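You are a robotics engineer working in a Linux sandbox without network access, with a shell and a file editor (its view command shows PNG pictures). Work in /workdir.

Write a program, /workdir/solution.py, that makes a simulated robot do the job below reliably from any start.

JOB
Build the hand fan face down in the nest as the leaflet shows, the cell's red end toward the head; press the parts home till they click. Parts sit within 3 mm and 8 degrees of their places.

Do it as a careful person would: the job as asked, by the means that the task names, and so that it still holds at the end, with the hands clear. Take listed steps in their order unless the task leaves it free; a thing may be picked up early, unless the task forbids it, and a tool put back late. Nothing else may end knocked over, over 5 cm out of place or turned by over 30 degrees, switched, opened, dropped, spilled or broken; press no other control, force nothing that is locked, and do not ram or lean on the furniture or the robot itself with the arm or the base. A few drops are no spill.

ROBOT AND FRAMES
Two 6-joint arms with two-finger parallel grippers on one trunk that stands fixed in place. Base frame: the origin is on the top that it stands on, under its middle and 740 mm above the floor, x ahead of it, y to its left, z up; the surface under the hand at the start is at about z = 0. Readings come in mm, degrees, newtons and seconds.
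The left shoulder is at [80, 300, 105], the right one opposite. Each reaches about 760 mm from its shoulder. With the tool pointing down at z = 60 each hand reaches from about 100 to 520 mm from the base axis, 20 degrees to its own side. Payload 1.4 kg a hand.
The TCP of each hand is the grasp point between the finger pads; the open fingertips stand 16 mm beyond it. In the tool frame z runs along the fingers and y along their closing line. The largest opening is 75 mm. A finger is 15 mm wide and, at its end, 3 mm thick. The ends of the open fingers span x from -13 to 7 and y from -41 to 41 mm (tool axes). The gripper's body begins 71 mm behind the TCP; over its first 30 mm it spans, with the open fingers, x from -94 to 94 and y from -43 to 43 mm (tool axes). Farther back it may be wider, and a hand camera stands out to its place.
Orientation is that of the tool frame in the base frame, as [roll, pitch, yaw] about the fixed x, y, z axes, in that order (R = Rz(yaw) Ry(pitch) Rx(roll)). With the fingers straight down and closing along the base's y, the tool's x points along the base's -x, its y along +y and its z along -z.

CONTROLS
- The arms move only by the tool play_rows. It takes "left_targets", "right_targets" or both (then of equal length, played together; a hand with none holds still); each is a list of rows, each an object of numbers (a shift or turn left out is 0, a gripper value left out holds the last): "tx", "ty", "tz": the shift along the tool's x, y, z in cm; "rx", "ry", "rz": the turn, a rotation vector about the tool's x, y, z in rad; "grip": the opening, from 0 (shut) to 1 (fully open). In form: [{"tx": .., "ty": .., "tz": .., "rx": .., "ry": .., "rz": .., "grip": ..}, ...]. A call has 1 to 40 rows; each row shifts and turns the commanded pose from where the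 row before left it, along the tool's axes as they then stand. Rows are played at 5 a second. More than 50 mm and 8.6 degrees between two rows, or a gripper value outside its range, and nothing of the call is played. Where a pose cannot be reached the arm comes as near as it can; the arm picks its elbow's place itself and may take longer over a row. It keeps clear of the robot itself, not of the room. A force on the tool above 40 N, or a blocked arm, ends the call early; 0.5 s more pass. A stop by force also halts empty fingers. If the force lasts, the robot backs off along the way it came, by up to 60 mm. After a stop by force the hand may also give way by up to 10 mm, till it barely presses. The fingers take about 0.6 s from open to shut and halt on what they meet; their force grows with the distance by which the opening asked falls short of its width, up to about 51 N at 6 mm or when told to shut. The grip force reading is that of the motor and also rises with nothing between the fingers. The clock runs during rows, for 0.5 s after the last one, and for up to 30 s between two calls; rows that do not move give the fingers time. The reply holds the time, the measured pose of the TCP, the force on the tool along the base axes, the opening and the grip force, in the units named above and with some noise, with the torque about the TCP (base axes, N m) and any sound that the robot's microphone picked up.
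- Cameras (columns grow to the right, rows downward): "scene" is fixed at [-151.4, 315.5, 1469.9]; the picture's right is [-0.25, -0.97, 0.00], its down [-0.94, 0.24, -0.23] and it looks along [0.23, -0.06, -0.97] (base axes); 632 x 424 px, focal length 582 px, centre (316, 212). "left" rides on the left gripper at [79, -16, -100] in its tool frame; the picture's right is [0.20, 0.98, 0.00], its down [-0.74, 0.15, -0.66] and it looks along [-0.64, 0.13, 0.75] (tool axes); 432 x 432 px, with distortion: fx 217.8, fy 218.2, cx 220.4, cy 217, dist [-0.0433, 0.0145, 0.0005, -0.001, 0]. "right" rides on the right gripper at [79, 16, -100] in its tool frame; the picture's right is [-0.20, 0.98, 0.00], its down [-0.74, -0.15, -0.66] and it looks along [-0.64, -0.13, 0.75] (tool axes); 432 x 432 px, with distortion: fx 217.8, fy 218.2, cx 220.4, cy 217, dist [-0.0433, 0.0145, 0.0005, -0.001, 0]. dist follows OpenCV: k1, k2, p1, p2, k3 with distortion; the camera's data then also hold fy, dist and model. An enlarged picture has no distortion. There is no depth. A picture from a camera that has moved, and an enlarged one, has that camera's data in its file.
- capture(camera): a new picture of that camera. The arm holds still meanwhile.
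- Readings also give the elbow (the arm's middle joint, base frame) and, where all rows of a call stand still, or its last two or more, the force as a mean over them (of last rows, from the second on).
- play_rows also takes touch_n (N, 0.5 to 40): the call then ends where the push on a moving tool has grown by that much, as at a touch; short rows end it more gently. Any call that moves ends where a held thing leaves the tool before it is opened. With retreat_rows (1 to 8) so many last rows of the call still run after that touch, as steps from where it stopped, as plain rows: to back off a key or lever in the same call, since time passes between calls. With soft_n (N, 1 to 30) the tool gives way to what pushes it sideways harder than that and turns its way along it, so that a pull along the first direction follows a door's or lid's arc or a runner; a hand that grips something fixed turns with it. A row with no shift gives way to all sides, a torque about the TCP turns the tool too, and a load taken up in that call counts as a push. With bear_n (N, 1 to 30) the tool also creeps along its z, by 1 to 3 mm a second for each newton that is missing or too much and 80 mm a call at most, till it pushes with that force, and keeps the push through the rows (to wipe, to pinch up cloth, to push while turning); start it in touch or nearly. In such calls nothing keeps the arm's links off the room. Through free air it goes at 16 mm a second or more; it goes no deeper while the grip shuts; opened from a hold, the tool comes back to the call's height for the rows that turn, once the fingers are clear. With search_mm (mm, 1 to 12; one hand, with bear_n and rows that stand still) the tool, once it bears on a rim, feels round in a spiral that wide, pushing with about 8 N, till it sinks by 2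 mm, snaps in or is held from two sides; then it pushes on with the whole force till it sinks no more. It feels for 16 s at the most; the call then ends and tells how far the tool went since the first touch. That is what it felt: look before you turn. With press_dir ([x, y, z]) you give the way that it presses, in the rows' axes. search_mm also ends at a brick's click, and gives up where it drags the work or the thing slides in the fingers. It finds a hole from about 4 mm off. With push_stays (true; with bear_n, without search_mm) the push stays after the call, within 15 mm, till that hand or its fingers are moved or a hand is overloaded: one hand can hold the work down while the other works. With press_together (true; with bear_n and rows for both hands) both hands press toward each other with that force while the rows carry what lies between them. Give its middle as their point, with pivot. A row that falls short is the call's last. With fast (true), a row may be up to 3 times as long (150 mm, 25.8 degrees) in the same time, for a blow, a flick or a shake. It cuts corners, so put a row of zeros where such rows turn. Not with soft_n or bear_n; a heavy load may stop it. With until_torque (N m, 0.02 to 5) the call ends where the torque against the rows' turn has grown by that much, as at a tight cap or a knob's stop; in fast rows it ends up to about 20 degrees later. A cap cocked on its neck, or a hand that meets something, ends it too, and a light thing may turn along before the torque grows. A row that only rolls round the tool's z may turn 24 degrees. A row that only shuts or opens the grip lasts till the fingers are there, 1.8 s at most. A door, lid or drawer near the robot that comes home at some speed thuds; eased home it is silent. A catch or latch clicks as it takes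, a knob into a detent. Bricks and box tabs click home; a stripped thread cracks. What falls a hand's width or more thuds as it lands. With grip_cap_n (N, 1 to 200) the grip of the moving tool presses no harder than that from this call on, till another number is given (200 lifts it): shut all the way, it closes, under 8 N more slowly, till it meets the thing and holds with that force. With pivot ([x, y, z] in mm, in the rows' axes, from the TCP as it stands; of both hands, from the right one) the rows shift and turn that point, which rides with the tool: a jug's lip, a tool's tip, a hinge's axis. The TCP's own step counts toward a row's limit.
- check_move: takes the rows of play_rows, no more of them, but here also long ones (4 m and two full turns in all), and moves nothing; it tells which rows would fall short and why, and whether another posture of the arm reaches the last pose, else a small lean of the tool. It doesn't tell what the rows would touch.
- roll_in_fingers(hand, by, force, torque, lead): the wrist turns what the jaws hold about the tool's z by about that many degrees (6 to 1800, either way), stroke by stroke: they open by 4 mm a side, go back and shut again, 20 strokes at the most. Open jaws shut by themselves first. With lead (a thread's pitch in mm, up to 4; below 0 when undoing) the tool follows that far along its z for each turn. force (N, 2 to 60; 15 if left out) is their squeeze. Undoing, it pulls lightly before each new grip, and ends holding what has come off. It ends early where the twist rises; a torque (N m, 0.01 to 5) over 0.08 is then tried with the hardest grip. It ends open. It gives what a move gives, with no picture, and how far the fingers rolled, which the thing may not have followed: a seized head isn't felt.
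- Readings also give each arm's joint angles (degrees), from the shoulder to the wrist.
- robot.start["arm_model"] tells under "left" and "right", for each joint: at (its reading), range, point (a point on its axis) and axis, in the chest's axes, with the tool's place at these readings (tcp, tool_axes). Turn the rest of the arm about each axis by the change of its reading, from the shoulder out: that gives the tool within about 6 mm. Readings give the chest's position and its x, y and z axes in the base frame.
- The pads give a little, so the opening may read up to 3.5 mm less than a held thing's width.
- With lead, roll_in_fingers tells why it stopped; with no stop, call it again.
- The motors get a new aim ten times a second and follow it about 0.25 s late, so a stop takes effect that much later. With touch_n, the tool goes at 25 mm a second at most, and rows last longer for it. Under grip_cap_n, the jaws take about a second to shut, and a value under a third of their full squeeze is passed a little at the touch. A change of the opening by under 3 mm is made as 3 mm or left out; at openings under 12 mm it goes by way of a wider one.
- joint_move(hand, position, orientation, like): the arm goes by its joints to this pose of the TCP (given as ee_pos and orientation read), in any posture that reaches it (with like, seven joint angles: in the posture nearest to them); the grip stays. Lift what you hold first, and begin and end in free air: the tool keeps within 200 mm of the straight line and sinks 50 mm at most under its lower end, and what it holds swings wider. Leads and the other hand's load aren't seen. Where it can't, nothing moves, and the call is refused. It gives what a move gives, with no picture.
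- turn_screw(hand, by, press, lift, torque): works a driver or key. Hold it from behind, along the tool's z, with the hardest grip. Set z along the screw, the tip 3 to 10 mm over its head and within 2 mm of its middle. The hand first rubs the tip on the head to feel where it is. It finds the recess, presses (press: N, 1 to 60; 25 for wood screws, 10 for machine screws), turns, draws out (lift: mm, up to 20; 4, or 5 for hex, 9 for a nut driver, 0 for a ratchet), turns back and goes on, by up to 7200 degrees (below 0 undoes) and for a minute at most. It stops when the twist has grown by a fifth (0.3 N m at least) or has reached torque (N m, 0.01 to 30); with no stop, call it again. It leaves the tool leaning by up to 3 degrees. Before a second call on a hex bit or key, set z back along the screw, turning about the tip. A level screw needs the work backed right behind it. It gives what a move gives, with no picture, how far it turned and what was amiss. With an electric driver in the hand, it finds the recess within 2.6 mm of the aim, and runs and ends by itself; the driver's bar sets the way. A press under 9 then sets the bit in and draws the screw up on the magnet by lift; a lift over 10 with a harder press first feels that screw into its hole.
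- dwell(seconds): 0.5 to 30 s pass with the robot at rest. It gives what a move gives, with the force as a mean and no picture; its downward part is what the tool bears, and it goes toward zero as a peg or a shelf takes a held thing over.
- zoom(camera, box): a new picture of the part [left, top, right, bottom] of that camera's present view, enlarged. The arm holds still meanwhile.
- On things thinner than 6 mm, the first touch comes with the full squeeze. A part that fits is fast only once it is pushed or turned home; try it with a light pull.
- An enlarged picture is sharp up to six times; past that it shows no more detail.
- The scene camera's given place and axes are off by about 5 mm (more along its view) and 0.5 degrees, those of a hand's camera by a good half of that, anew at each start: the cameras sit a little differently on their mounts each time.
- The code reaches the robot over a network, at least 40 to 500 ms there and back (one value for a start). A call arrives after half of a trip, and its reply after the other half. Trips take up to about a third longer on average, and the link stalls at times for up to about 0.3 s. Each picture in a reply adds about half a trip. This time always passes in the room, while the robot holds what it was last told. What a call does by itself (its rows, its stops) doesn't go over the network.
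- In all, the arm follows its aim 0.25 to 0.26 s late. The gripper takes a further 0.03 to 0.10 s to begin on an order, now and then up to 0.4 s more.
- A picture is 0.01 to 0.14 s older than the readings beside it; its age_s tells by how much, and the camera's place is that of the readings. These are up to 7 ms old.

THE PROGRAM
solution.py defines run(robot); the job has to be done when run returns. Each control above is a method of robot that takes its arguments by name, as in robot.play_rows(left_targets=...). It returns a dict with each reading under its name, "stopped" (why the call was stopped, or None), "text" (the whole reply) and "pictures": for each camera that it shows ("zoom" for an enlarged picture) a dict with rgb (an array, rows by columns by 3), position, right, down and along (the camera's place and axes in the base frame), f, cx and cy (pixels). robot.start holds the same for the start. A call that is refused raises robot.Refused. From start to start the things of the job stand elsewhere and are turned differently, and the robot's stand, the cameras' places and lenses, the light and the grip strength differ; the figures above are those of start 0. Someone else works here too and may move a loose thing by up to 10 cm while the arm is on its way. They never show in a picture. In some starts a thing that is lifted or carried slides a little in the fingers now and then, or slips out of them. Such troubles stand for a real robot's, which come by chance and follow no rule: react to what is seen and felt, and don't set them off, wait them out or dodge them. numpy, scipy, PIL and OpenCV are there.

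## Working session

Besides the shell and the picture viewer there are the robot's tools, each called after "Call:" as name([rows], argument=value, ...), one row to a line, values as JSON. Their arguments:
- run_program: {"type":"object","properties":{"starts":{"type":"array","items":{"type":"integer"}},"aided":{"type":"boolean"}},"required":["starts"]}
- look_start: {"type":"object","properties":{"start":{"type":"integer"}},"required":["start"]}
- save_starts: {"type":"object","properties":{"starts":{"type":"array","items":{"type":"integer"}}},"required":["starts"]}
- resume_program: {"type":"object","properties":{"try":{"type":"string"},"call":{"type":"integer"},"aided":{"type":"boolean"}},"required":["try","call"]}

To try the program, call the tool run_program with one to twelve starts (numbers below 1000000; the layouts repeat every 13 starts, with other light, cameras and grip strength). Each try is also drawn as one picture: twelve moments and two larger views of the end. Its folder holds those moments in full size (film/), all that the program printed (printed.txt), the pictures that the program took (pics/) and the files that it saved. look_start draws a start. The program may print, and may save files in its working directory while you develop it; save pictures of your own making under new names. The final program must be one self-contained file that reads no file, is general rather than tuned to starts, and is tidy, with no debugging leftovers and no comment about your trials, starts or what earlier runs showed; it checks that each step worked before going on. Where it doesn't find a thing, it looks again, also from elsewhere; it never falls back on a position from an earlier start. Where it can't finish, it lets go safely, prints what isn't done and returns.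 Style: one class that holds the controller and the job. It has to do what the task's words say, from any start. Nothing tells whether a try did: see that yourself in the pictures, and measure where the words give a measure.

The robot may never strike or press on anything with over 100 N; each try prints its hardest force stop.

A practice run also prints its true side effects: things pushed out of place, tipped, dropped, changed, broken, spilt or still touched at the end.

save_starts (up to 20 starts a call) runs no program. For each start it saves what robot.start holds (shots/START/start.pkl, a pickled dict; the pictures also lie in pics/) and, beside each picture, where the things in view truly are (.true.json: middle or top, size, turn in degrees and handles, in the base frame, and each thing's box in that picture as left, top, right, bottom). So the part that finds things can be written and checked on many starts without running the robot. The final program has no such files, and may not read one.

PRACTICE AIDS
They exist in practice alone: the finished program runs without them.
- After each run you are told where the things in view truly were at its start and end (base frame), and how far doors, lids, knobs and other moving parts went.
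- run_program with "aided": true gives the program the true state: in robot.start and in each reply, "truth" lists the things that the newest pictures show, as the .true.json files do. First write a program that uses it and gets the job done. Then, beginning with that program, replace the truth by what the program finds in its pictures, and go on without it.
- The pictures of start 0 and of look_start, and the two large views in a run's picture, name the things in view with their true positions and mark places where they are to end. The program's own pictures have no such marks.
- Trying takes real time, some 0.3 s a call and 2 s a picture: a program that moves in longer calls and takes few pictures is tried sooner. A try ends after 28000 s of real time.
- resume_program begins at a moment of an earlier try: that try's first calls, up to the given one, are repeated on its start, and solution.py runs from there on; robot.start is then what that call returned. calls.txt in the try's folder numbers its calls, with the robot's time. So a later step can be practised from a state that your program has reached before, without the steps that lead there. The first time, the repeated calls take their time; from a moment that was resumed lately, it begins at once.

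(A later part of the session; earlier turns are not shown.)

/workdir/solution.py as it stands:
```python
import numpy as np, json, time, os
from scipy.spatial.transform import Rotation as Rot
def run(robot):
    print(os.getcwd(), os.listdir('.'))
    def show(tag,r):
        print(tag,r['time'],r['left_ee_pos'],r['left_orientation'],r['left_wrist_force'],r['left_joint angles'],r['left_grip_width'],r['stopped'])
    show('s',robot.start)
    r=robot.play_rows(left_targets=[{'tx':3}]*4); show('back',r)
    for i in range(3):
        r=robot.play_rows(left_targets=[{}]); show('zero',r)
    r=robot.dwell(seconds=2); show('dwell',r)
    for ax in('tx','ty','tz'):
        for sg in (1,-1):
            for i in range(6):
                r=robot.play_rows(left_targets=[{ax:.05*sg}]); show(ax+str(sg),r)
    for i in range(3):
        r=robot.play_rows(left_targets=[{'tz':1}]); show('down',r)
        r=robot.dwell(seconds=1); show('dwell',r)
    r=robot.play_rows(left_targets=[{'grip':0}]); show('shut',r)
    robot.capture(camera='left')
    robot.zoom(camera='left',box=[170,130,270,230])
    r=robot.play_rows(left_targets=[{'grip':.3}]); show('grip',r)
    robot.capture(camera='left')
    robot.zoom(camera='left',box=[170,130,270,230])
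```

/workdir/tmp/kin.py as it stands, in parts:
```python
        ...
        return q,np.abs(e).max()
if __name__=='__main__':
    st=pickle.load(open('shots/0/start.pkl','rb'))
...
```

```bash
cd /workdir; head -32 runs/006_start5/printed.txt | cut -c1-150; python3 -c "
from PIL import Image; import numpy as np,glob
f=sorted(glob.glob('runs/006_start5/pics/05*.png'))
a=[np.array(Image.open(x)) for x in f]
Image.fromarray(np.vstack([np.hstack(a[0:2]),np.hstack(a[2:4])])).save('tmp/a.png')"
```

```text
/workdir/runs/006_start5 ['.link', 'solution.py', 'printed.txt', 'pics']
s 0.0 [396.6, 294.6, 114.9] [-179.4, -1.1, -179.8] [-0.1, 0.7, -0.8] [0.5, 25.4, 0.0, 76.0, 79.7, 89.4, 0.7] 74.9 None
back 1.5 [277.8, 294.9, 117.3] [-179.4, -1.1, 180.0] [2.0, 0.5, 2.3] [0.8, -1.1, 0.0, 107.7, 74.5, 89.4, 0.8] 74.9 None
zero 2.4 [277.4, 294.9, 117.1] [-179.4, -1.3, 180.0] [2.0, -0.5, 0.7] [0.8, -1.1, 0.0, 107.8, 74.6, 89.4, 0.8] 74.9 None
zero 3.4 [277.3, 294.9, 117.0] [-179.4, -1.3, 180.0] [1.6, 0.7, 0.9] [0.8, -1.1, 0.0, 107.8, 74.6, 89.4, 0.8] 74.9 None
zero 4.4 [277.3, 294.9, 117.0] [-179.4, -1.3, 180.0] [1.4, 0.1, 0.1] [0.8, -1.2, 0.0, 107.8, 74.6, 89.4, 0.8] 74.9 None
dwell 7.2 [277.1, 294.9, 117.0] [-179.4, -1.3, 180.0] [2.0, -0.1, 0.3] [0.8, -1.2, 0.0, 107.9, 74.6, 89.4, 0.8] 74.9 None
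tx1 8.2 [277.1, 294.9, 116.9] [-179.4, -1.3, 180.0] [2.0, 0.3, 0.5] [0.8, -1.2, 0.0, 107.9, 74.6, 89.4, 0.8] 74.9 None
tx1 9.2 [277.1, 294.9, 116.9] [-179.4, -1.3, 180.0] [1.7, 0.1, 0.3] [0.8, -1.2, 0.0, 107.9, 74.6, 89.4, 0.8] 74.9 None
tx1 10.2 [276.3, 294.8, 116.6] [-179.4, -1.3, 180.0] [1.2, 0.6, 0.6] [0.8, -1.3, 0.0, 108.1, 74.6, 89.4, 0.8] 74.9 None
tx1 11.2 [276.3, 294.8, 116.5] [-179.4, -1.4, 180.0] [1.7, 0.8, 0.7] [0.8, -1.3, 0.0, 108.1, 74.6, 89.4, 0.8] 74.9 None
tx1 12.2 [275.3, 294.8, 116.3] [-179.4, -1.4, 180.0] [1.5, -0.7, 0.1] [0.8, -1.5, 0.0, 108.3, 74.6, 89.4, 0.8] 74.9 None
tx1 13.1 [275.3, 294.8, 116.3] [-179.4, -1.4, 180.0] [1.7, -0.1, 0.8] [0.8, -1.5, 0.0, 108.3, 74.6, 89.4, 0.8] 74.9 None
tx-1 14.1 [275.2, 294.8, 116.3] [-179.4, -1.4, 180.0] [1.5, -0.2, 0.9] [0.8, -1.5, 0.0, 108.3, 74.6, 89.4, 0.8] 74.9 None
tx-1 15.0 [275.1, 294.7, 116.3] [-179.4, -1.4, 180.0] [1.5, 0.7, 1.2] [0.8, -1.5, 0.0, 108.3, 74.6, 89.4, 0.8] 74.9 None
tx-1 16.0 [275.2, 294.5, 116.3] [-179.4, -1.4, 180.0] [0.8, 0.4, -0.1] [0.8, -1.5, 0.0, 108.3, 74.6, 89.4, 0.8] 74.9 None
tx-1 16.9 [275.2, 294.5, 116.3] [-179.4, -1.4, 180.0] [0.3, 0.3, 0.1] [0.8, -1.5, 0.0, 108.3, 74.6, 89.4, 0.8] 74.9 None
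tx-1 17.9 [275.2, 294.7, 116.3] [-179.4, -1.4, 180.0] [0.0, 0.1, -0.6] [0.8, -1.5, 0.0, 108.3, 74.6, 89.4, 0.8] 74.9 None
tx-1 18.9 [275.3, 294.7, 116.3] [-179.4, -1.4, 180.0] [-0.9, 0.7, 0.2] [0.8, -1.5, 0.0, 108.3, 74.6, 89.4, 0.8] 74.9 None
ty1 19.9 [275.4, 295.0, 116.3] [-179.4, -1.4, -179.9] [-0.3, -0.8, 0.0] [0.7, -1.5, 0.0, 108.3, 74.6, 89.4, 0.8] 74.9 None
ty1 20.8 [275.4, 295.0, 116.3] [-179.4, -1.4, -179.9] [-1.1, -0.4, -1.1] [0.7, -1.5, 0.0, 108.3, 74.6, 89.4, 0.8] 74.9 None
ty1 21.8 [275.3, 295.4, 116.3] [-179.4, -1.4, -179.8] [-0.3, 0.1, 0.3] [0.6, -1.5, 0.0, 108.3, 74.6, 89.4, 0.7] 74.9 None
ty1 22.7 [275.4, 295.4, 116.3] [-179.4, -1.4, -179.8] [-0.1, 0.3, -0.1] [0.6, -1.5, 0.0, 108.3, 74.6, 89.4, 0.7] 74.9 None
ty1 23.8 [275.3, 295.5, 116.4] [-179.4, -1.4, -179.8] [-0.6, -0.6, -0.7] [0.6, -1.5, 0.0, 108.3, 74.6, 89.4, 0.7] 74.9 None
ty1 24.7 [275.3, 296.0, 116.5] [-179.4, -1.4, -179.8] [-0.7, -1.2, -0.6] [0.4, -1.5, 0.0, 108.3, 74.6, 89.4, 0.7] 74.9 None
ty-1 25.7 [275.3, 296.1, 116.5] [-179.4, -1.4, -179.7] [-0.4, -0.7, 0.2] [0.4, -1.5, 0.0, 108.3, 74.6, 89.4, 0.7] 74.9 None
ty-1 26.6 [275.4, 296.0, 116.6] [-179.4, -1.4, -179.7] [-0.4, -1.0, -0.4] [0.4, -1.5, 0.0, 108.3, 74.6, 89.4, 0.7] 74.9 None
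ty-1 27.6 [275.4, 295.6, 116.6] [-179.4, -1.4, -179.8] [0.1, -0.6, 0.4] [0.5, -1.5, 0.0, 108.2, 74.6, 89.4, 0.7] 74.9 None
ty-1 28.5 [275.4, 295.6, 116.6] [-179.4, -1.4, -179.8] [-0.7, 0.0, -0.3] [0.5, -1.5, 0.0, 108.2, 74.6, 89.4, 0.7] 74.9 None
ty-1 29.5 [275.4, 295.5, 116.5] [-179.4, -1.4, -179.9] [-0.3, 0.4, -0.5] [0.6, -1.5, 0.0, 108.2, 74.6, 89.4, 0.7] 74.9 None
ty-1 30.5 [275.5, 295.0, 116.6] [-179.4, -1.4, -180.0] [-1.0, 0.9, -0.8] [0.7, -1.5, 0.0, 108.2, 74.6, 89.4, 0.7] 74.9 None
tz1 31.4 [275.6, 295.2, 116.5] [-179.4, -1.3, -180.0] [-0.7, 0.2, 0.7] [0.7, -1.5, 0.0, 108.2, 74.6, 89.4, 0.7] 74.9 None
Traceback (most recent call last):
  File "<string>", line 5, in <module>
    Image.fromarray(np.vstack([np.hstack(a[0:2]),np.hstack(a[2:4])])).save('tmp/a.png')
                                                 ~~~~~~~~~^^^^^^^^
    return _nx.concatenate(arrs, 1, dtype=dtype, casting=casting)
           ~~~~~~~~~~~~~~~^^^^^^^^^^^^^^^^^^^^^^^^^^^^^^^^^^^^^^^
ValueError: need at least one array to concatenate
```

View /workdir/tmp/a.png

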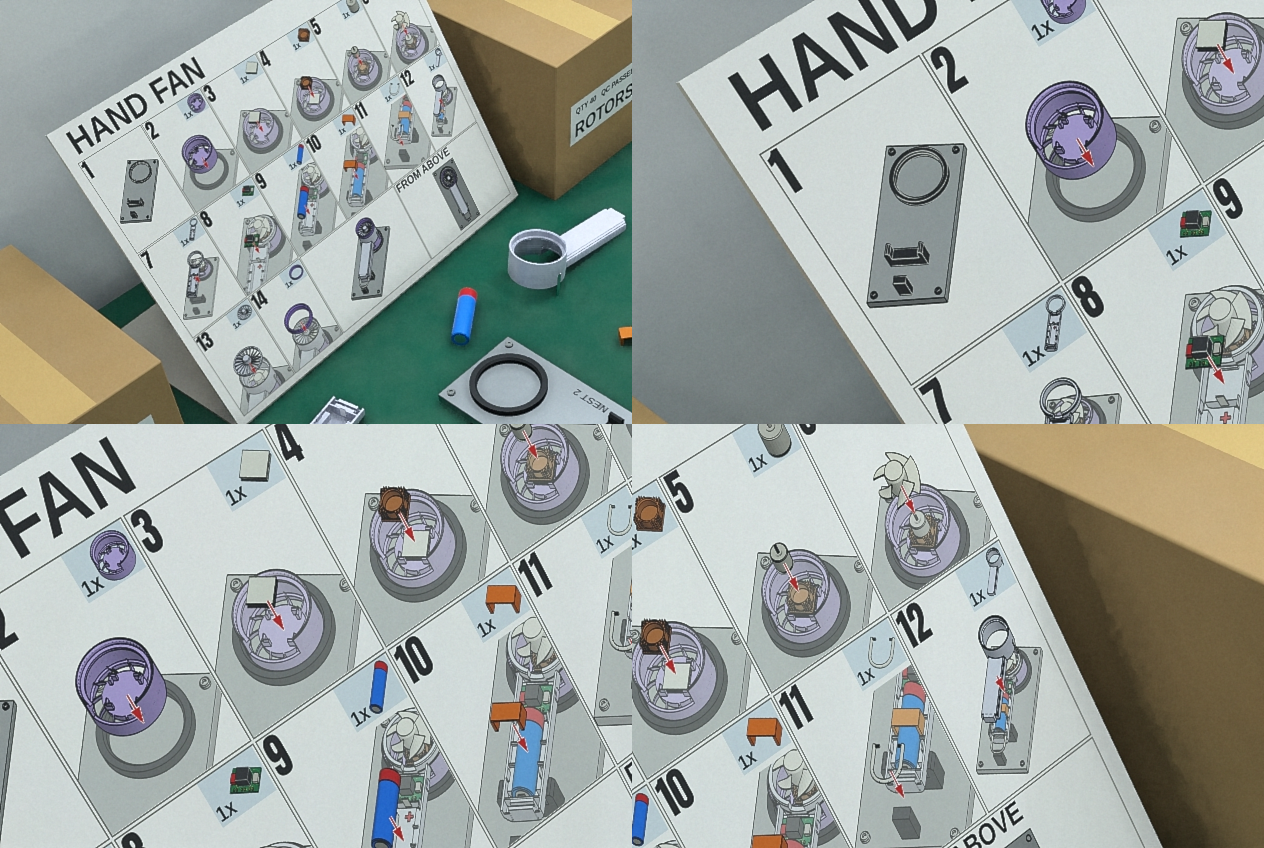

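```bash
cd /workdir; ls runs/006_start5/pics; cat > tmp/mont.py <<'E'
import sys,numpy as np,cv2
def mont(files,out,cols=3,size=None,label=True):
    a=[]
    for f in files:
        im=cv2.imread(f) if isinstance(f,str) else f
        if size: im=cv2.resize(im,(int(im.shape[1]*size/im.shape[0]),size),interpolation=cv2.INTER_CUBIC if size>im.shape[0] else cv2.INTER_AREA)
        if label and isinstance(f,str): cv2.putText(im,f.split('/')[-1][:-4],(3,14),0,.45,(0,255,255),1)
        a.append(im)
    H=max(i.shape[0] for i in a);W=max(i.shape[1] for i in a)
    rows=(len(a)+cols-1)//cols
    o=np.zeros((rows*H,cols*W,3),np.uint8)
    for k,i in enumerate(a): o[k//cols*H:k//cols*H+i.shape[0],k%cols*W:k%cols*W+i.shape[1]]=i
    cv2.imwrite(out,o)
if __name__=='__main__':
    mont(sys.argv[4:],sys.argv[1],int(sys.argv[2]),int(sys.argv[3]) or None)
E
python3 tmp/mont.py tmp/a.png 2 0 $(ls runs/006_start5/pics/*.png | tail -4)
```

```text
000_left.json
000_left.png
000_right.json
000_right.png
000_scene.json
000_scene.png
057_left.json
057_left.png
058_zoom.json
058_zoom.png
061_left.json
061_left.png
062_zoom.json
062_zoom.png
```

View /workdir/tmp/a.png

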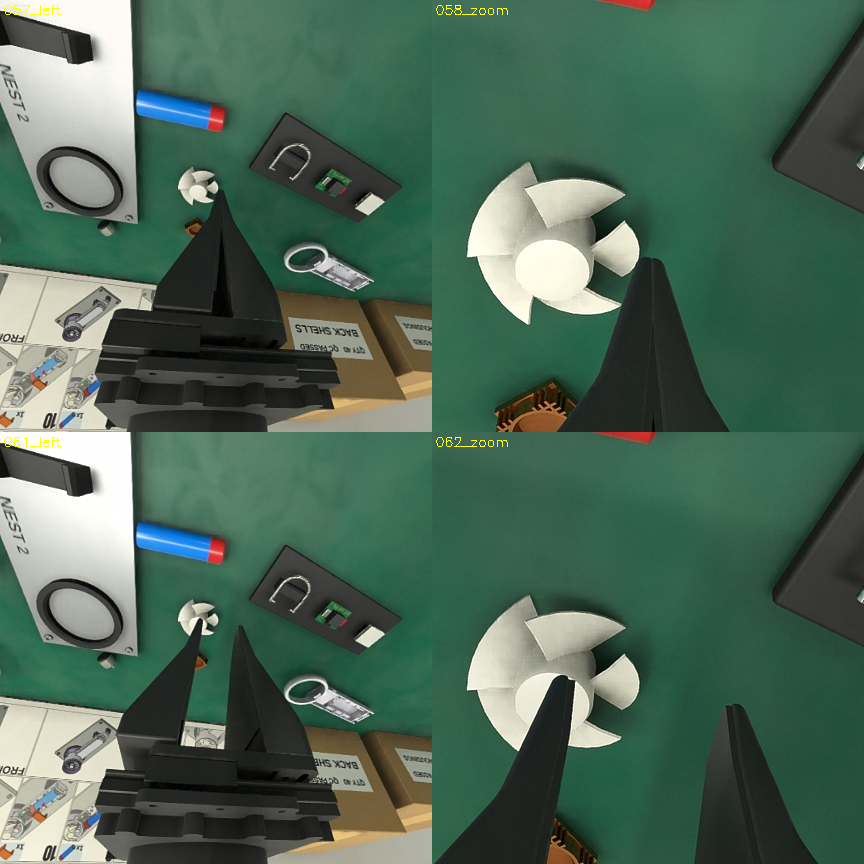

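```bash
mkdir -p /workdir/dev; cd /workdir; cat > dev/lib0.py <<'E'
import numpy as np, json, time, os, cv2
from scipy.spatial.transform import Rotation as Rot
def pose(p=(0,0,0),R=None):
    T=np.eye(4);T[:3,3]=p
    if R is not None:T[:3,:3]=R
    return T
def rot(ax,deg): return Rot.from_euler(ax,deg,degrees=True).as_matrix()
def inv(T): return pose(-T[:3,:3].T@T[:3,3],T[:3,:3].T)
DOWN=np.diag([-1.,1,-1])
class Arm:
    def __init__(s,robot,side):
        s.robot=robot;s.side=side
        m=robot.start['arm_model'][side];chest=np.array(robot.start['chest position'])
        idx=[0,1,3,4,5,6]
        s.at=np.array(m['at'])[idx]; s.rng=np.array(m['range'])[idx]
        s.pt=np.array(m['point'])[idx]+chest; s.ax=np.array(m['axis'])[idx]
        s.ax/=np.linalg.norm(s.ax,axis=1)[:,None]
        s.home=pose(np.array(m['tcp'])+chest,Rot.from_matrix(np.array(m['tool_axes']).T).as_matrix())
        s.base=s.pt[0][:2]
        s.take(robot.start); s.cmd=s.T.copy()
    def take(s,r):
        s.r=r
        s.T=pose(r[s.side+'_ee_pos'],rot('xyz',r[s.side+'_orientation']))
        s.q=np.array(r[s.side+'_joint angles'])[[0,1,3,4,5,6]]
        s.width=r[s.side+'_grip_width']; s.F=np.array(r[s.side+'_wrist_force'])
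    def fk(s,q):
        R=np.eye(3);t=np.zeros(3);P=[];A=[]
        for i in range(6):
            P.append(R@s.pt[i]+t);A.append(R@s.ax[i])
            Ri=cv2.Rodrigues(s.ax[i]*np.radians(q[i]-s.at[i]))[0]
            t=t+R@(s.pt[i]-Ri@s.pt[i]);R=R@Ri
        return pose(t,R)@s.home,np.array(P),np.array(A)
    def ik(s,T,q0=None):
        if q0 is None:
            q=s.at.copy(); d=T[:2,3]-s.base; az=np.degrees(np.arctan2(d[1],d[0]))
            q[0]=az*s.ax[0][2]
            yaw=np.degrees(np.arctan2(-T[0,1],T[1,1]))
            q[5]=((yaw-az+180)%360-180)*np.sign(s.ax[5][2])
        else: q=np.array(q0,float)
        for it in range(60):
            X,P,A=s.fk(q)
            e=np.r_[T[:3,3]-X[:3,3],200*Rot.from_matrix(T[:3,:3]@X[:3,:3].T).as_rotvec()]
            if np.abs(e).max()<.01:break
            J=np.vstack([np.cross(A,X[:3,3]-P).T,200*A.T])
            d=np.degrees(J.T@np.linalg.solve(J@J.T+25*np.eye(6),e))
            q=q+d*min(1,20/np.abs(d).max())
        m=min((q-s.rng[:,0]).min(),(s.rng[:,1]-q).min())
        return q,(m if np.abs(e).max()<.5 else -99)
    def rows(s,path):
        out=[]
        for T in path:
            D=inv(s.cmd)@T; v=Rot.from_matrix(D[:3,:3]).as_rotvec()
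            out.append(dict(zip(('tx','ty','tz','rx','ry','rz'),map(float,np.r_[D[:3,3]/10,v]))))
            s.cmd=T.copy()
        return out
    def play(s,rows,**k):
        for i in range(0,len(rows),40):
            r=s.robot.play_rows(**{s.side+'_targets':rows[i:i+40]},**k); s.take(r)
            if r['stopped']: print('STOP',r['stopped'])
        return r
    def line(s,T,A=None,step=30,turn=7):
        A=s.cmd if A is None else A
        v=Rot.from_matrix(A[:3,:3].T@T[:3,:3]).as_rotvec()
        n=max(1,int(np.ceil(max(np.linalg.norm(T[:3,3]-A[:3,3])/step,np.degrees(np.linalg.norm(v))/turn))))
        return [pose(A[:3,3]+(T[:3,3]-A[:3,3])*k/n,A[:3,:3]@Rot.from_rotvec(v*k/n).as_matrix()) for k in range(1,n+1)]
    def jline(s,T,A=None):
        A=s.cmd if A is None else A
        q0=s.ik(A)[0];q1=s.ik(T)[0]
        for n in range(1,200):
            P=[A]+[s.fk(q0+(q1-q0)*k/n)[0] for k in range(1,n)]+[T]
            if all(np.linalg.norm(a[:3,3]-b[:3,3])<42 and Rot.from_matrix(a[:3,:3].T@b[:3,:3]).magnitude()<.14 for a,b in zip(P,P[1:])): return P[1:]
    def go(s,T,joint=True,**k):
        return s.play(s.rows(s.jline(T) if joint else s.line(T))+[{}],**k)
    def grip(s,w,**k): return s.play([{'grip':float(np.clip(w/75,0,1))}],**k)
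    def campose(s,T=None):
        sg=-1 if s.side=='left' else 1
        al=np.array([-.64,-.13*sg,.75]);al/=np.linalg.norm(al);ri=np.array([-.2*sg,.98,0]);ri-=al*(al@ri);ri/=np.linalg.norm(ri)
        return (s.T if T is None else T)@pose([79,16*sg,-100],np.c_[ri,np.cross(al,ri),al])
    def zoom(s,P,radius):
        c=inv(s.campose())@np.r_[P,1]; x=c[:2]/c[2]; r2=x@x
        uv=x*(1-.0433*r2+.0145*r2*r2)*218+[220,217]; h=max(36,218*radius/c[2]*np.sqrt(1+r2))
        h=min(h,215);uv=np.clip(uv,h,431-h)
        return s.robot.zoom(camera=s.side,box=[int(uv[0]-h),int(uv[1]-h),int(uv[0]-h)+int(2*h),int(uv[1]-h)+int(2*h)])['pictures']['zoom']
def szoom(robot,P,radius):
    p=robot.start['pictures']['scene'];d=np.array(P)-p['position'];z=d@p['along']
    u,v=p['cx']+p['f']*(d@p['right'])/z, p['cy']+p['f']*(d@p['down'])/z;h=max(35,p['f']*radius/z)
    u=np.clip(u,h*1.5,631-h*1.5);v=np.clip(v,h,423-h)
    return robot.zoom(camera='scene',box=[int(u-h*1.5),int(v-h),int(u+h*1.5),int(v+h)])['pictures']['zoom']
def save(name,p,**extra):
    os.makedirs('my',exist_ok=True)
    cv2.imwrite(f'my/{name}.png',p['rgb'][...,::-1])
    json.dump({k:v for k,v in p.items() if k!='rgb'}|extra,open(f'my/{name}.json','w'),default=lambda x:x.tolist())
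E
cat > dev/t1.py <<'E'
PARTS={'housing':[280,80,13],'tile':[292,454,16],'grille':[188,36,6],'sink':[375,290,5],'motor':[396,190,8],'rotor':[316,284,8],'frame':[407,482,9],'board':[280,406,19],'cell':[249,261,9],'clamp':[35,129,6],'loop':[266,358,16],'shell':[425,-9,17]}
RAD={'housing':42,'grille':38,'frame':85,'shell':90,'cell':42,'rotor':28,'loop':28}
def run(robot):
    L=Arm(robot,'left');Rr=Arm(robot,'right')
    save('grip0',szoom(robot,[397,295,190],130))
    save('grip1',szoom(robot,[397,-295,190],130))
    L.go(pose([280,300,110],DOWN));Rr.go(pose([260,-300,110],DOWN))
    for n,P in PARTS.items():
        P=np.array(P,float);d=P[:2]-L.base;az=np.degrees(np.arctan2(d[1],d[0]))
        k=0
        for yaw,tilt,off,h in ((0,0,70,45),(-80,0,15,50),(0,25,15,50),(80,0,15,50)):
            R=rot('z',az+yaw)@DOWN@rot('y',-tilt)
            T=pose(P*[1,1,0]-rot('z',az+yaw)@[-off,0,0]+[0,0,h+(20 if n in('shell',) else 0)],R)
            if T[0,3]>425: T[0,3]=425
            q,m=L.ik(T)
            if m<2: print('skip',n,yaw,tilt,q);continue
            if k==0: L.go(pose(L.cmd[:3,3]*[1,1,0]+[0,0,80],L.cmd[:3,:3]))
            L.go(T)
            print(n,yaw,tilt,np.round(L.T[:3,3]-T[:3,3],1),np.round(np.degrees(Rot.from_matrix(L.T[:3,:3]@T[:3,:3].T).as_rotvec()),1))
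            save(f'{n}{k}',L.zoom(P,RAD.get(n,22)+8),T=L.T,q=L.q);k+=1
E
cat dev/lib0.py dev/t1.py > solution.py
```

```text
(no output)
```

Call:
run_program(starts=[5])

```text
start 5: the program ran to its end; ended at 168 s after 106 calls; force stops 0; side effects: hf stock1 was pushed out of place; hf stock0 was pushed out of place; picture: runs/007_start5/film.png
truly, at the start (base frame, mm): front housing middle [280.0, 80.0, 13.0], turned -155.0 degrees; ceramic cooler tile middle [292.0, 454.0, 16.0], turned -105.0 degrees; round grille middle [188.0, 36.0, 6.0], turned -30.0 degrees; copper heat sink middle [375.0, 290.0, 5.0], turned -134.0 degrees; small motor middle [396.0, 190.0, 8.0], turned 122.0 degrees; small rotor middle [316.0, 284.0, 8.0], turned -62.0 degrees; bare frame middle [407.0, 482.0, 9.0], turned 159.0 degrees; driver board middle [280.0, 406.0, 19.0], turned -105.0 degrees; banded cell middle [249.0, 261.0, 9.0], turned 0.0 degrees; cell clamp middle [35.0, 129.0, 6.0], turned 171.0 degrees; wire loop middle [266.0, 358.0, 16.0], turned -105.0 degrees; open back shell middle [425.0, -9.0, 17.0], turned 7.0 degrees; trim ring middle [118.0, -157.0, 5.0], turned 151.0 degrees; parts pallet middle [280.0, 406.0, 8.0], turned -105.0 degrees; carton of trim rings middle [599.0, -345.0, 55.0], turned -88.0 degrees; hand fan leaflet middle [604.0, 160.0, 133.0], turned -91.0 degrees
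truly, at the end (base frame, mm): front housing middle [280.0, 80.0, 13.0], turned -155.0 degrees; ceramic cooler tile middle [292.0, 454.0, 16.0], turned -105.0 degrees; round grille middle [188.0, 36.0, 6.0], turned -30.0 degrees; copper heat sink middle [375.0, 290.0, 5.0], turned -134.0 degrees; small motor middle [396.0, 190.0, 8.0], turned 122.0 degrees; small rotor middle [316.0, 284.0, 8.0], turned -62.0 degrees; bare frame middle [407.0, 482.0, 9.0], turned 159.0 degrees; driver board middle [280.0, 406.0, 19.0], turned -105.0 degrees; banded cell middle [249.0, 261.0, 9.0], turned 0.0 degrees; cell clamp middle [35.0, 129.0, 6.0], turned 171.0 degrees; wire loop middle [266.0, 358.0, 16.0], turned -105.0 degrees; open back shell middle [425.0, -9.0, 17.0], turned 7.0 degrees; trim ring middle [118.0, -157.0, 5.0], turned 151.0 degrees; hand fan leaflet middle [612.0, 149.0, 133.0], turned -92.0 degrees; carton of rotors middle [593.0, -155.0, 85.0], turned -89.0 degrees; carton of trim rings middle [599.0, -345.0, 55.0], turned -88.0 degrees
housing 0 0 [-2.1  1.8  1.3] [-0.4 -0.1 -0.3]
housing -80 0 [ 0.7  0.3 -2.5] [0.8 0.6 0.8]
housing 0 25 [-1.6 -1.5 -1.7] [ 0.6  0.5 -0.9]
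housing 80 0 [-1.9 -0.7 -0.2] [-0.1 -0.4 -0.9]
tile 0 0 [-0.2 -1.   1.2] [0.6 0.6 0.2]
tile -80 0 [-0.4  2.2 -0.7] [-0.1  0.8  0.5]
tile 0 25 [-0.4 -0.9 -0.7] [-0.1  0.7 -0.8]
tile 80 0 [-0.5 -2.   0.3] [ 0.2 -0.3 -0.8]
grille 0 0 [-0.2  2.8  2. ] [-0.3  0.1  0.8]
grille -80 0 [-0.1  1.4 -1. ] [0.6 0.2 0.4]
grille 0 25 [-3.3 -1.1 -0.7] [ 0.5  0.3 -0.8]
grille 80 0 [-2.8  1.3 -0.1] [-0.1 -0.1 -0.8]
sink 0 0 [-2.4  2.5  1.6] [ 0.4 -0.4  0.2]
sink -80 0 [-0.   1.5 -1.3] [0.4 0.7 0.7]
sink 0 25 [ 0.1 -0.8 -1.6] [ 0.3  0.8 -0.7]
sink 80 0 [-1.9 -1.   0.6] [ 0.1 -0.2 -1. ]
motor 0 0 [-0.1  1.5  2.9] [-0.2 -0.3  0.4]
motor -80 0 [-0.4  1.5 -3. ] [0.3 0.8 0.6]
motor 0 25 [-0.2 -0.4 -2.4] [ 0.5  0.9 -0.9]
motor 80 0 [-0.9 -1.5  1.6] [-0.1 -0.3 -0.9]
rotor 0 0 [-0.6 -1.7  4.4] [ 0.1 -0.3  0.3]
rotor -80 0 [ 0.4  1.9 -0.7] [0.2 0.4 0.6]
rotor 0 25 [-0.5 -1.2 -0.1] [ 0.3  0.7 -0.8]
rotor 80 0 [-0.9 -1.3  0.3] [ 0.2 -0.3 -0.6]
frame 0 0 [-16.  -46.9  47.5] [-7.6  0.8 -5.9]
frame -80 0 [-1.  46.1 38.2] [ 9.5 -4.9  8. ]
frame 0 25 [ -3.4 -29.2  -5.4] [-3.8  2.5 -7. ]
frame 80 0 [  1.7 -35.3  16.3] [-4.6 -0.6 -5.4]
board 0 0 [-0.9  1.3 -1.5] [0.1 1.  0.6]
board -80 0 [-0.6  2.5  0.1] [0.4 0.5 0.6]
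board 0 25 [0.7 0.6 0.1] [ 0.2  0.6 -0.8]
board 80 0 [-0.8 -1.8  0.4] [ 0.1 -0.2 -1. ]
cell 0 0 [-2.1  1.3  1.2] [-0.   0.4  0.3]
cell -80 0 [ 1.8 -0.7  0.7] [-0.2 -0.1  0.3]
cell 0 25 [-4.7  0.6 -0.1] [ 3.9  2.7 -9.7]
cell 80 0 [  4.4 -16.5  -0.2] [ 12.4 -20.4 -88.7]
clamp 0 0 [233.9 198.8   4.7] [-18.3 -14.3  75.8]
clamp -80 0 [238.7 129.9  -0.4] [-29.9   1.1 154.3]
clamp 0 25 [225.9 144.3  -0.4] [ 5.  -0.7 77.4]
clamp 80 0 [209.4 134.3  -0.5] [ -4.5 -21.   -3.2]
loop 0 0 [212.2  76.8  75. ] [ -3.1 -22.5  -5.4]
loop -80 0 [208.8  81.5  38.6] [ -4.6 -20.9  -5. ]
loop 0 25 [211.4  80.8  40.7] [ -4.  -20.8  -5.8]
loop 80 0 [212.8  79.2  40.9] [ -3.8 -22.2  -6.4]
skip shell 0 0 [ 43.81828488  77.52444678  -4.02       104.00562448  89.991645
   3.60840825]
skip shell -80 0 [ 47.02835472  61.95253165  23.00907131  95.0323029   90.0027182
 -73.21245638]
shell 0 25 [150.8  73.  115.5] [ -3.6 -21.4  -4.7]
skip shell 80 0 [34.21000796 54.76240073 36.84886045 88.38512865 90.00106381 73.96972825]
```

```bash
cd /workdir; R=runs/007_start5/my; python3 tmp/mont.py tmp/a.png 2 0 $R/grip*.png; python3 tmp/mont.py tmp/b.png 4 0 $R/housing*.png $R/sink*.png $R/motor*.png;python3 tmp/mont.py tmp/c.png 4 0 $R/tile*.png $R/board*.png $R/grille*.png; cat runs/007_start5/calls.txt | sed -n 50,90p | tr '\n' ';'
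```

```text
50 83.7 s play_rows;51 86.5 s play_rows;52 86.7 s zoom;53 89.8 s play_rows;54 90.1 s zoom;55 93.4 s play_rows;56 93.6 s zoom;57 96.9 s play_rows;58 97.2 s zoom;59 98.5 s play_rows;60 100.8 s play_rows;61 101.1 s zoom;62 104.2 s play_rows;63 104.4 s zoom;64 107.8 s play_rows;65 108.0 s zoom;66 111.4 s play_rows;67 111.6 s zoom;68 112.9 s play_rows;69 116.2 s play_rows;70 116.4 s zoom;71 119.5 s play_rows;72 119.8 s zoom;73 123.1 s play_rows;74 123.3 s zoom;75 126.6 s play_rows;76 126.9 s zoom;77 128.2 s play_rows;78 132.2 s play_rows;79 132.4 s zoom;80 135.6 s play_rows;81 135.8 s zoom;82 138.9 s play_rows;83 139.2 s zoom;84 140.3 s play_rows;85 140.5 s zoom;86 141.6 s play_rows;87 142.6 s play_rows;88 142.9 s zoom;89 144.0 s play_rows;90 144.2 s zoom;
```

View /workdir/tmp/a.png

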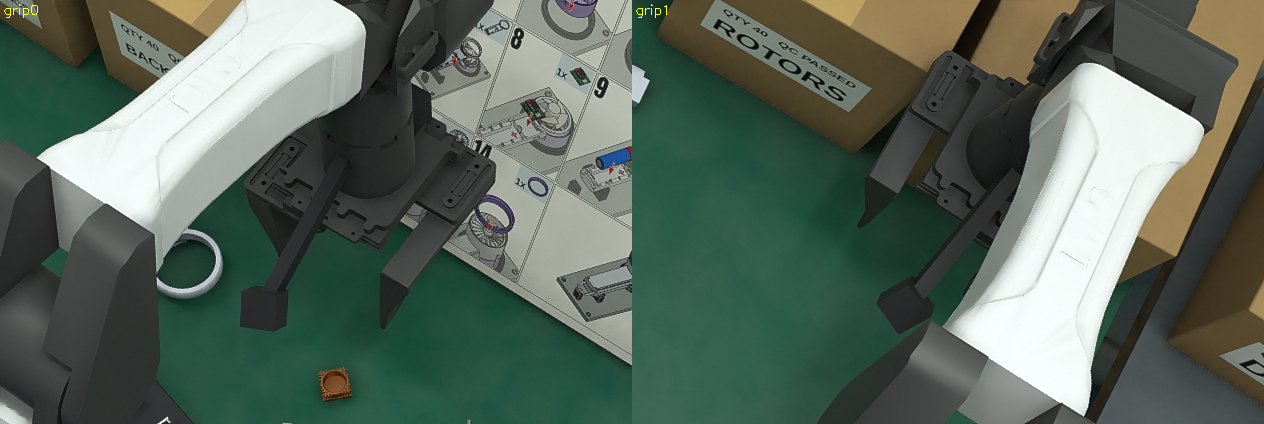

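View /workdir/tmp/b.png

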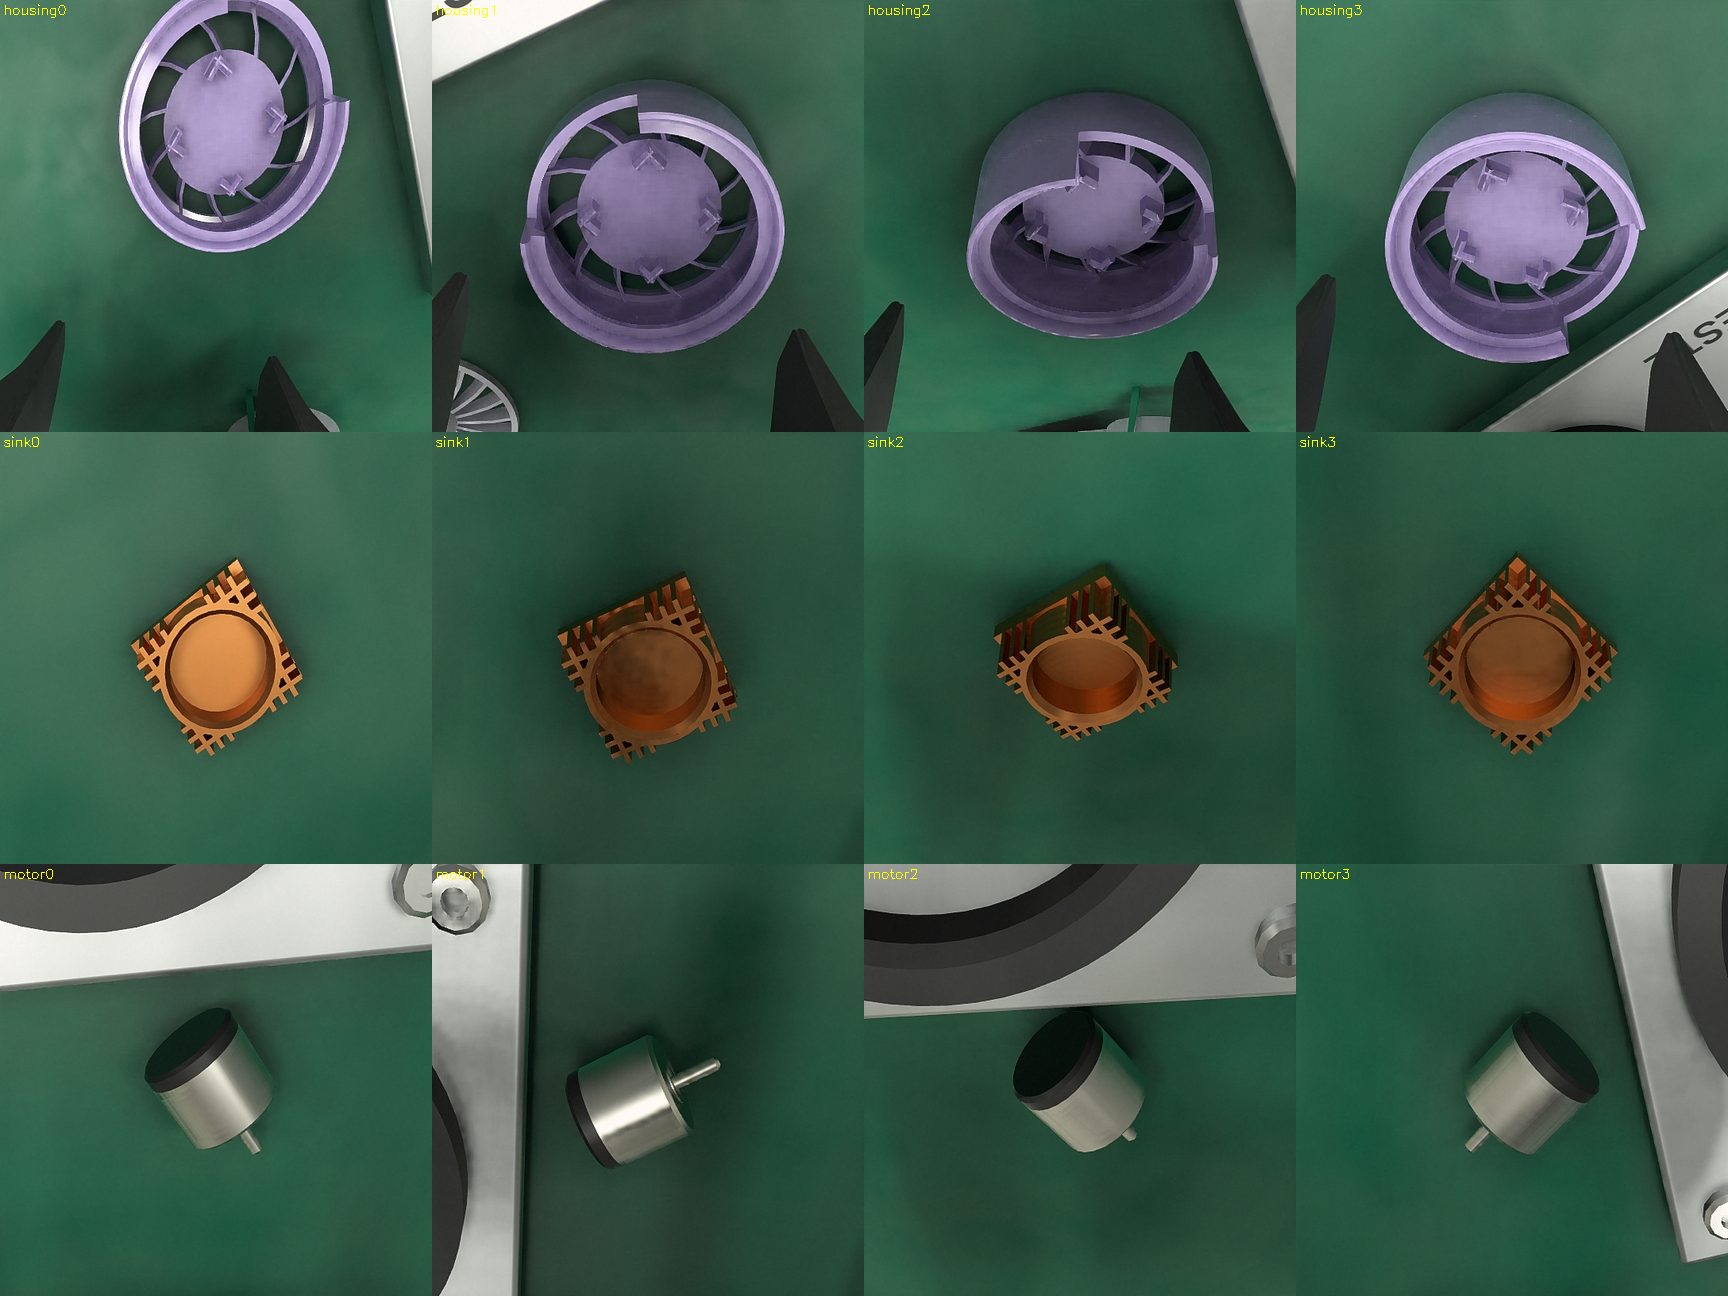

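View /workdir/tmp/c.png

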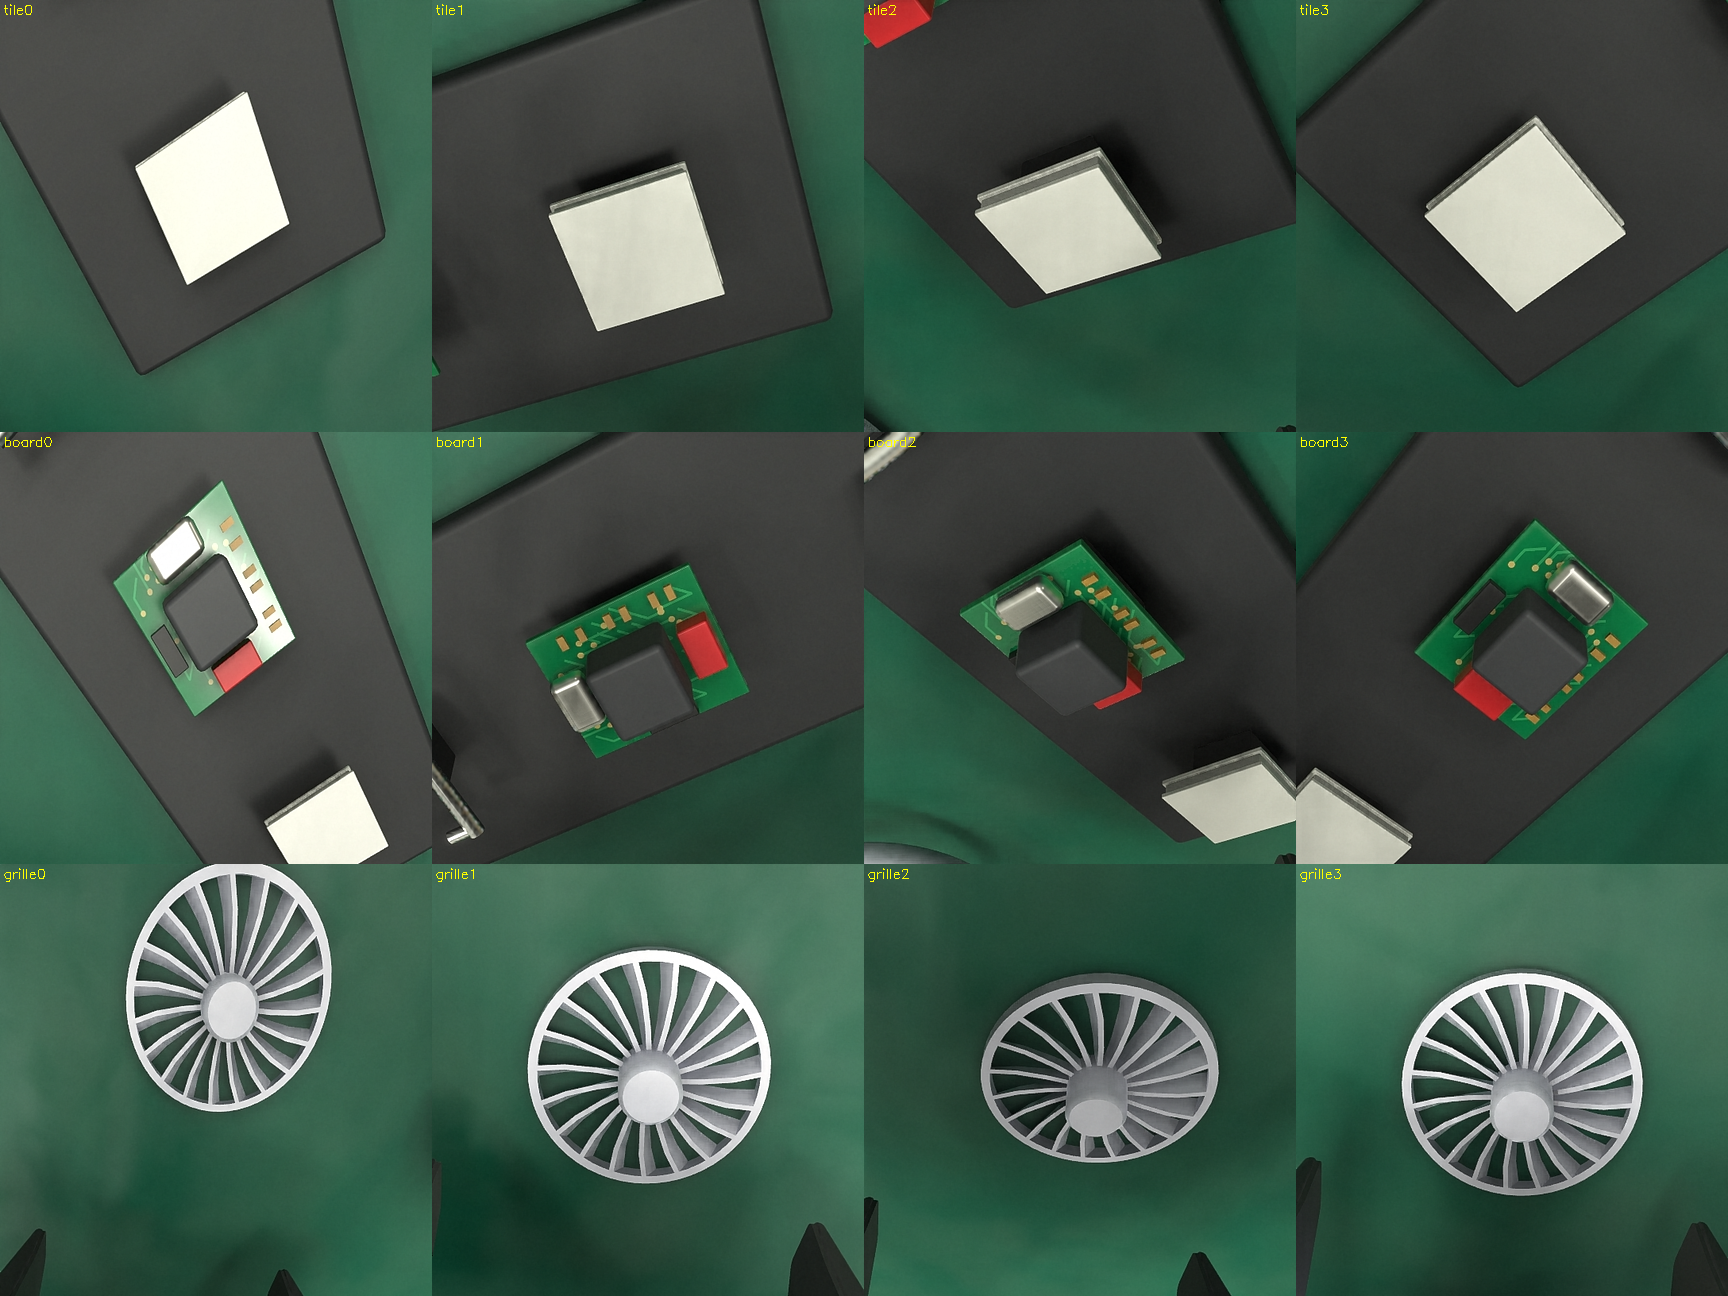

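```bash
cd /workdir; python3 - <<'E'
s=open('dev/lib0.py').read()
s=s.replace("""            if r['stopped']: print('STOP',r['stopped'])
""","""            extra=[l for l in r['text'].split('\\n') if not l.startswith(('time','left_','right_','chest','left joints','right joints'))]
            if r['stopped'] or extra: print('STOP',r['stopped'],extra)
        if np.linalg.norm(s.T[:3,3]-s.cmd[:3,3])>20 or Rot.from_matrix(s.T[:3,:3].T@s.cmd[:3,:3]).magnitude()>.1:
            print('resync',s.T[:3,3]-s.cmd[:3,3],s.q); s.cmd=s.T.copy()
""")
open('dev/lib0.py','w').write(s)
E
cat > dev/t1.py <<'E'
def views(L,n,P,rad,V,h0=0):
    P=np.array(P,float);d=P[:2]-L.base;az=np.degrees(np.arctan2(d[1],d[0]))
    k=0
    for yaw,tilt,off,h in V:
        R=rot('z',az+yaw)@DOWN@rot('y',-tilt)
        T=pose(P*[1,1,0]-rot('z',az+yaw)@[-off,0,0]+[0,0,h+h0],R)
        if T[0,3]>385: T[0,3]=385
        q,m=L.ik(T)
        if m<2: print('skip',n,yaw,tilt,q);continue
        if k==0: L.go(pose(L.cmd[:3,3]*[1,1,0]+[0,0,90],L.cmd[:3,:3]))
        L.go(T)
        print(n,yaw,tilt,np.round(L.T[:3,3]-T[:3,3],1),np.round(np.degrees(Rot.from_matrix(L.T[:3,:3]@T[:3,:3].T).as_rotvec()),1))
        save(f'{n}{k}',L.zoom(P,rad),T=L.T,q=L.q);k+=1
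def run(robot):
    L=Arm(robot,'left');Rr=Arm(robot,'right')
    L.go(pose([280,300,110],DOWN));Rr.go(pose([260,-300,110],DOWN))
    V=((0,0,60,45),(-80,0,10,50),(0,20,10,50),(80,0,10,50))
    views(L,'framea',[218,444,9],38,V)
    views(L,'frameb',[169,447,9],38,V[:2]+V[3:])
    views(L,'framec',[120,450,9],38,V[:2]+V[3:])
    views(L,'loop',[251,163,16],30,V)
    views(L,'nest',[300,60,10],130,V,50)
    L.go(pose([280,300,110],DOWN))
    views(Rr,'shell',[385,-4,17],95,((0,0,60,70),(0,25,10,70),(60,20,10,70),(-60,20,10,70)))
    views(Rr,'clamp',[406,-132,6],22,V)
    views(Rr,'cell',[353,-254,9],42,V[:2])
    views(Rr,'ring',[84,-76,5],38,V[:3])
E
cat dev/lib0.py dev/t1.py > solution.py
```

```text
(no output)
```

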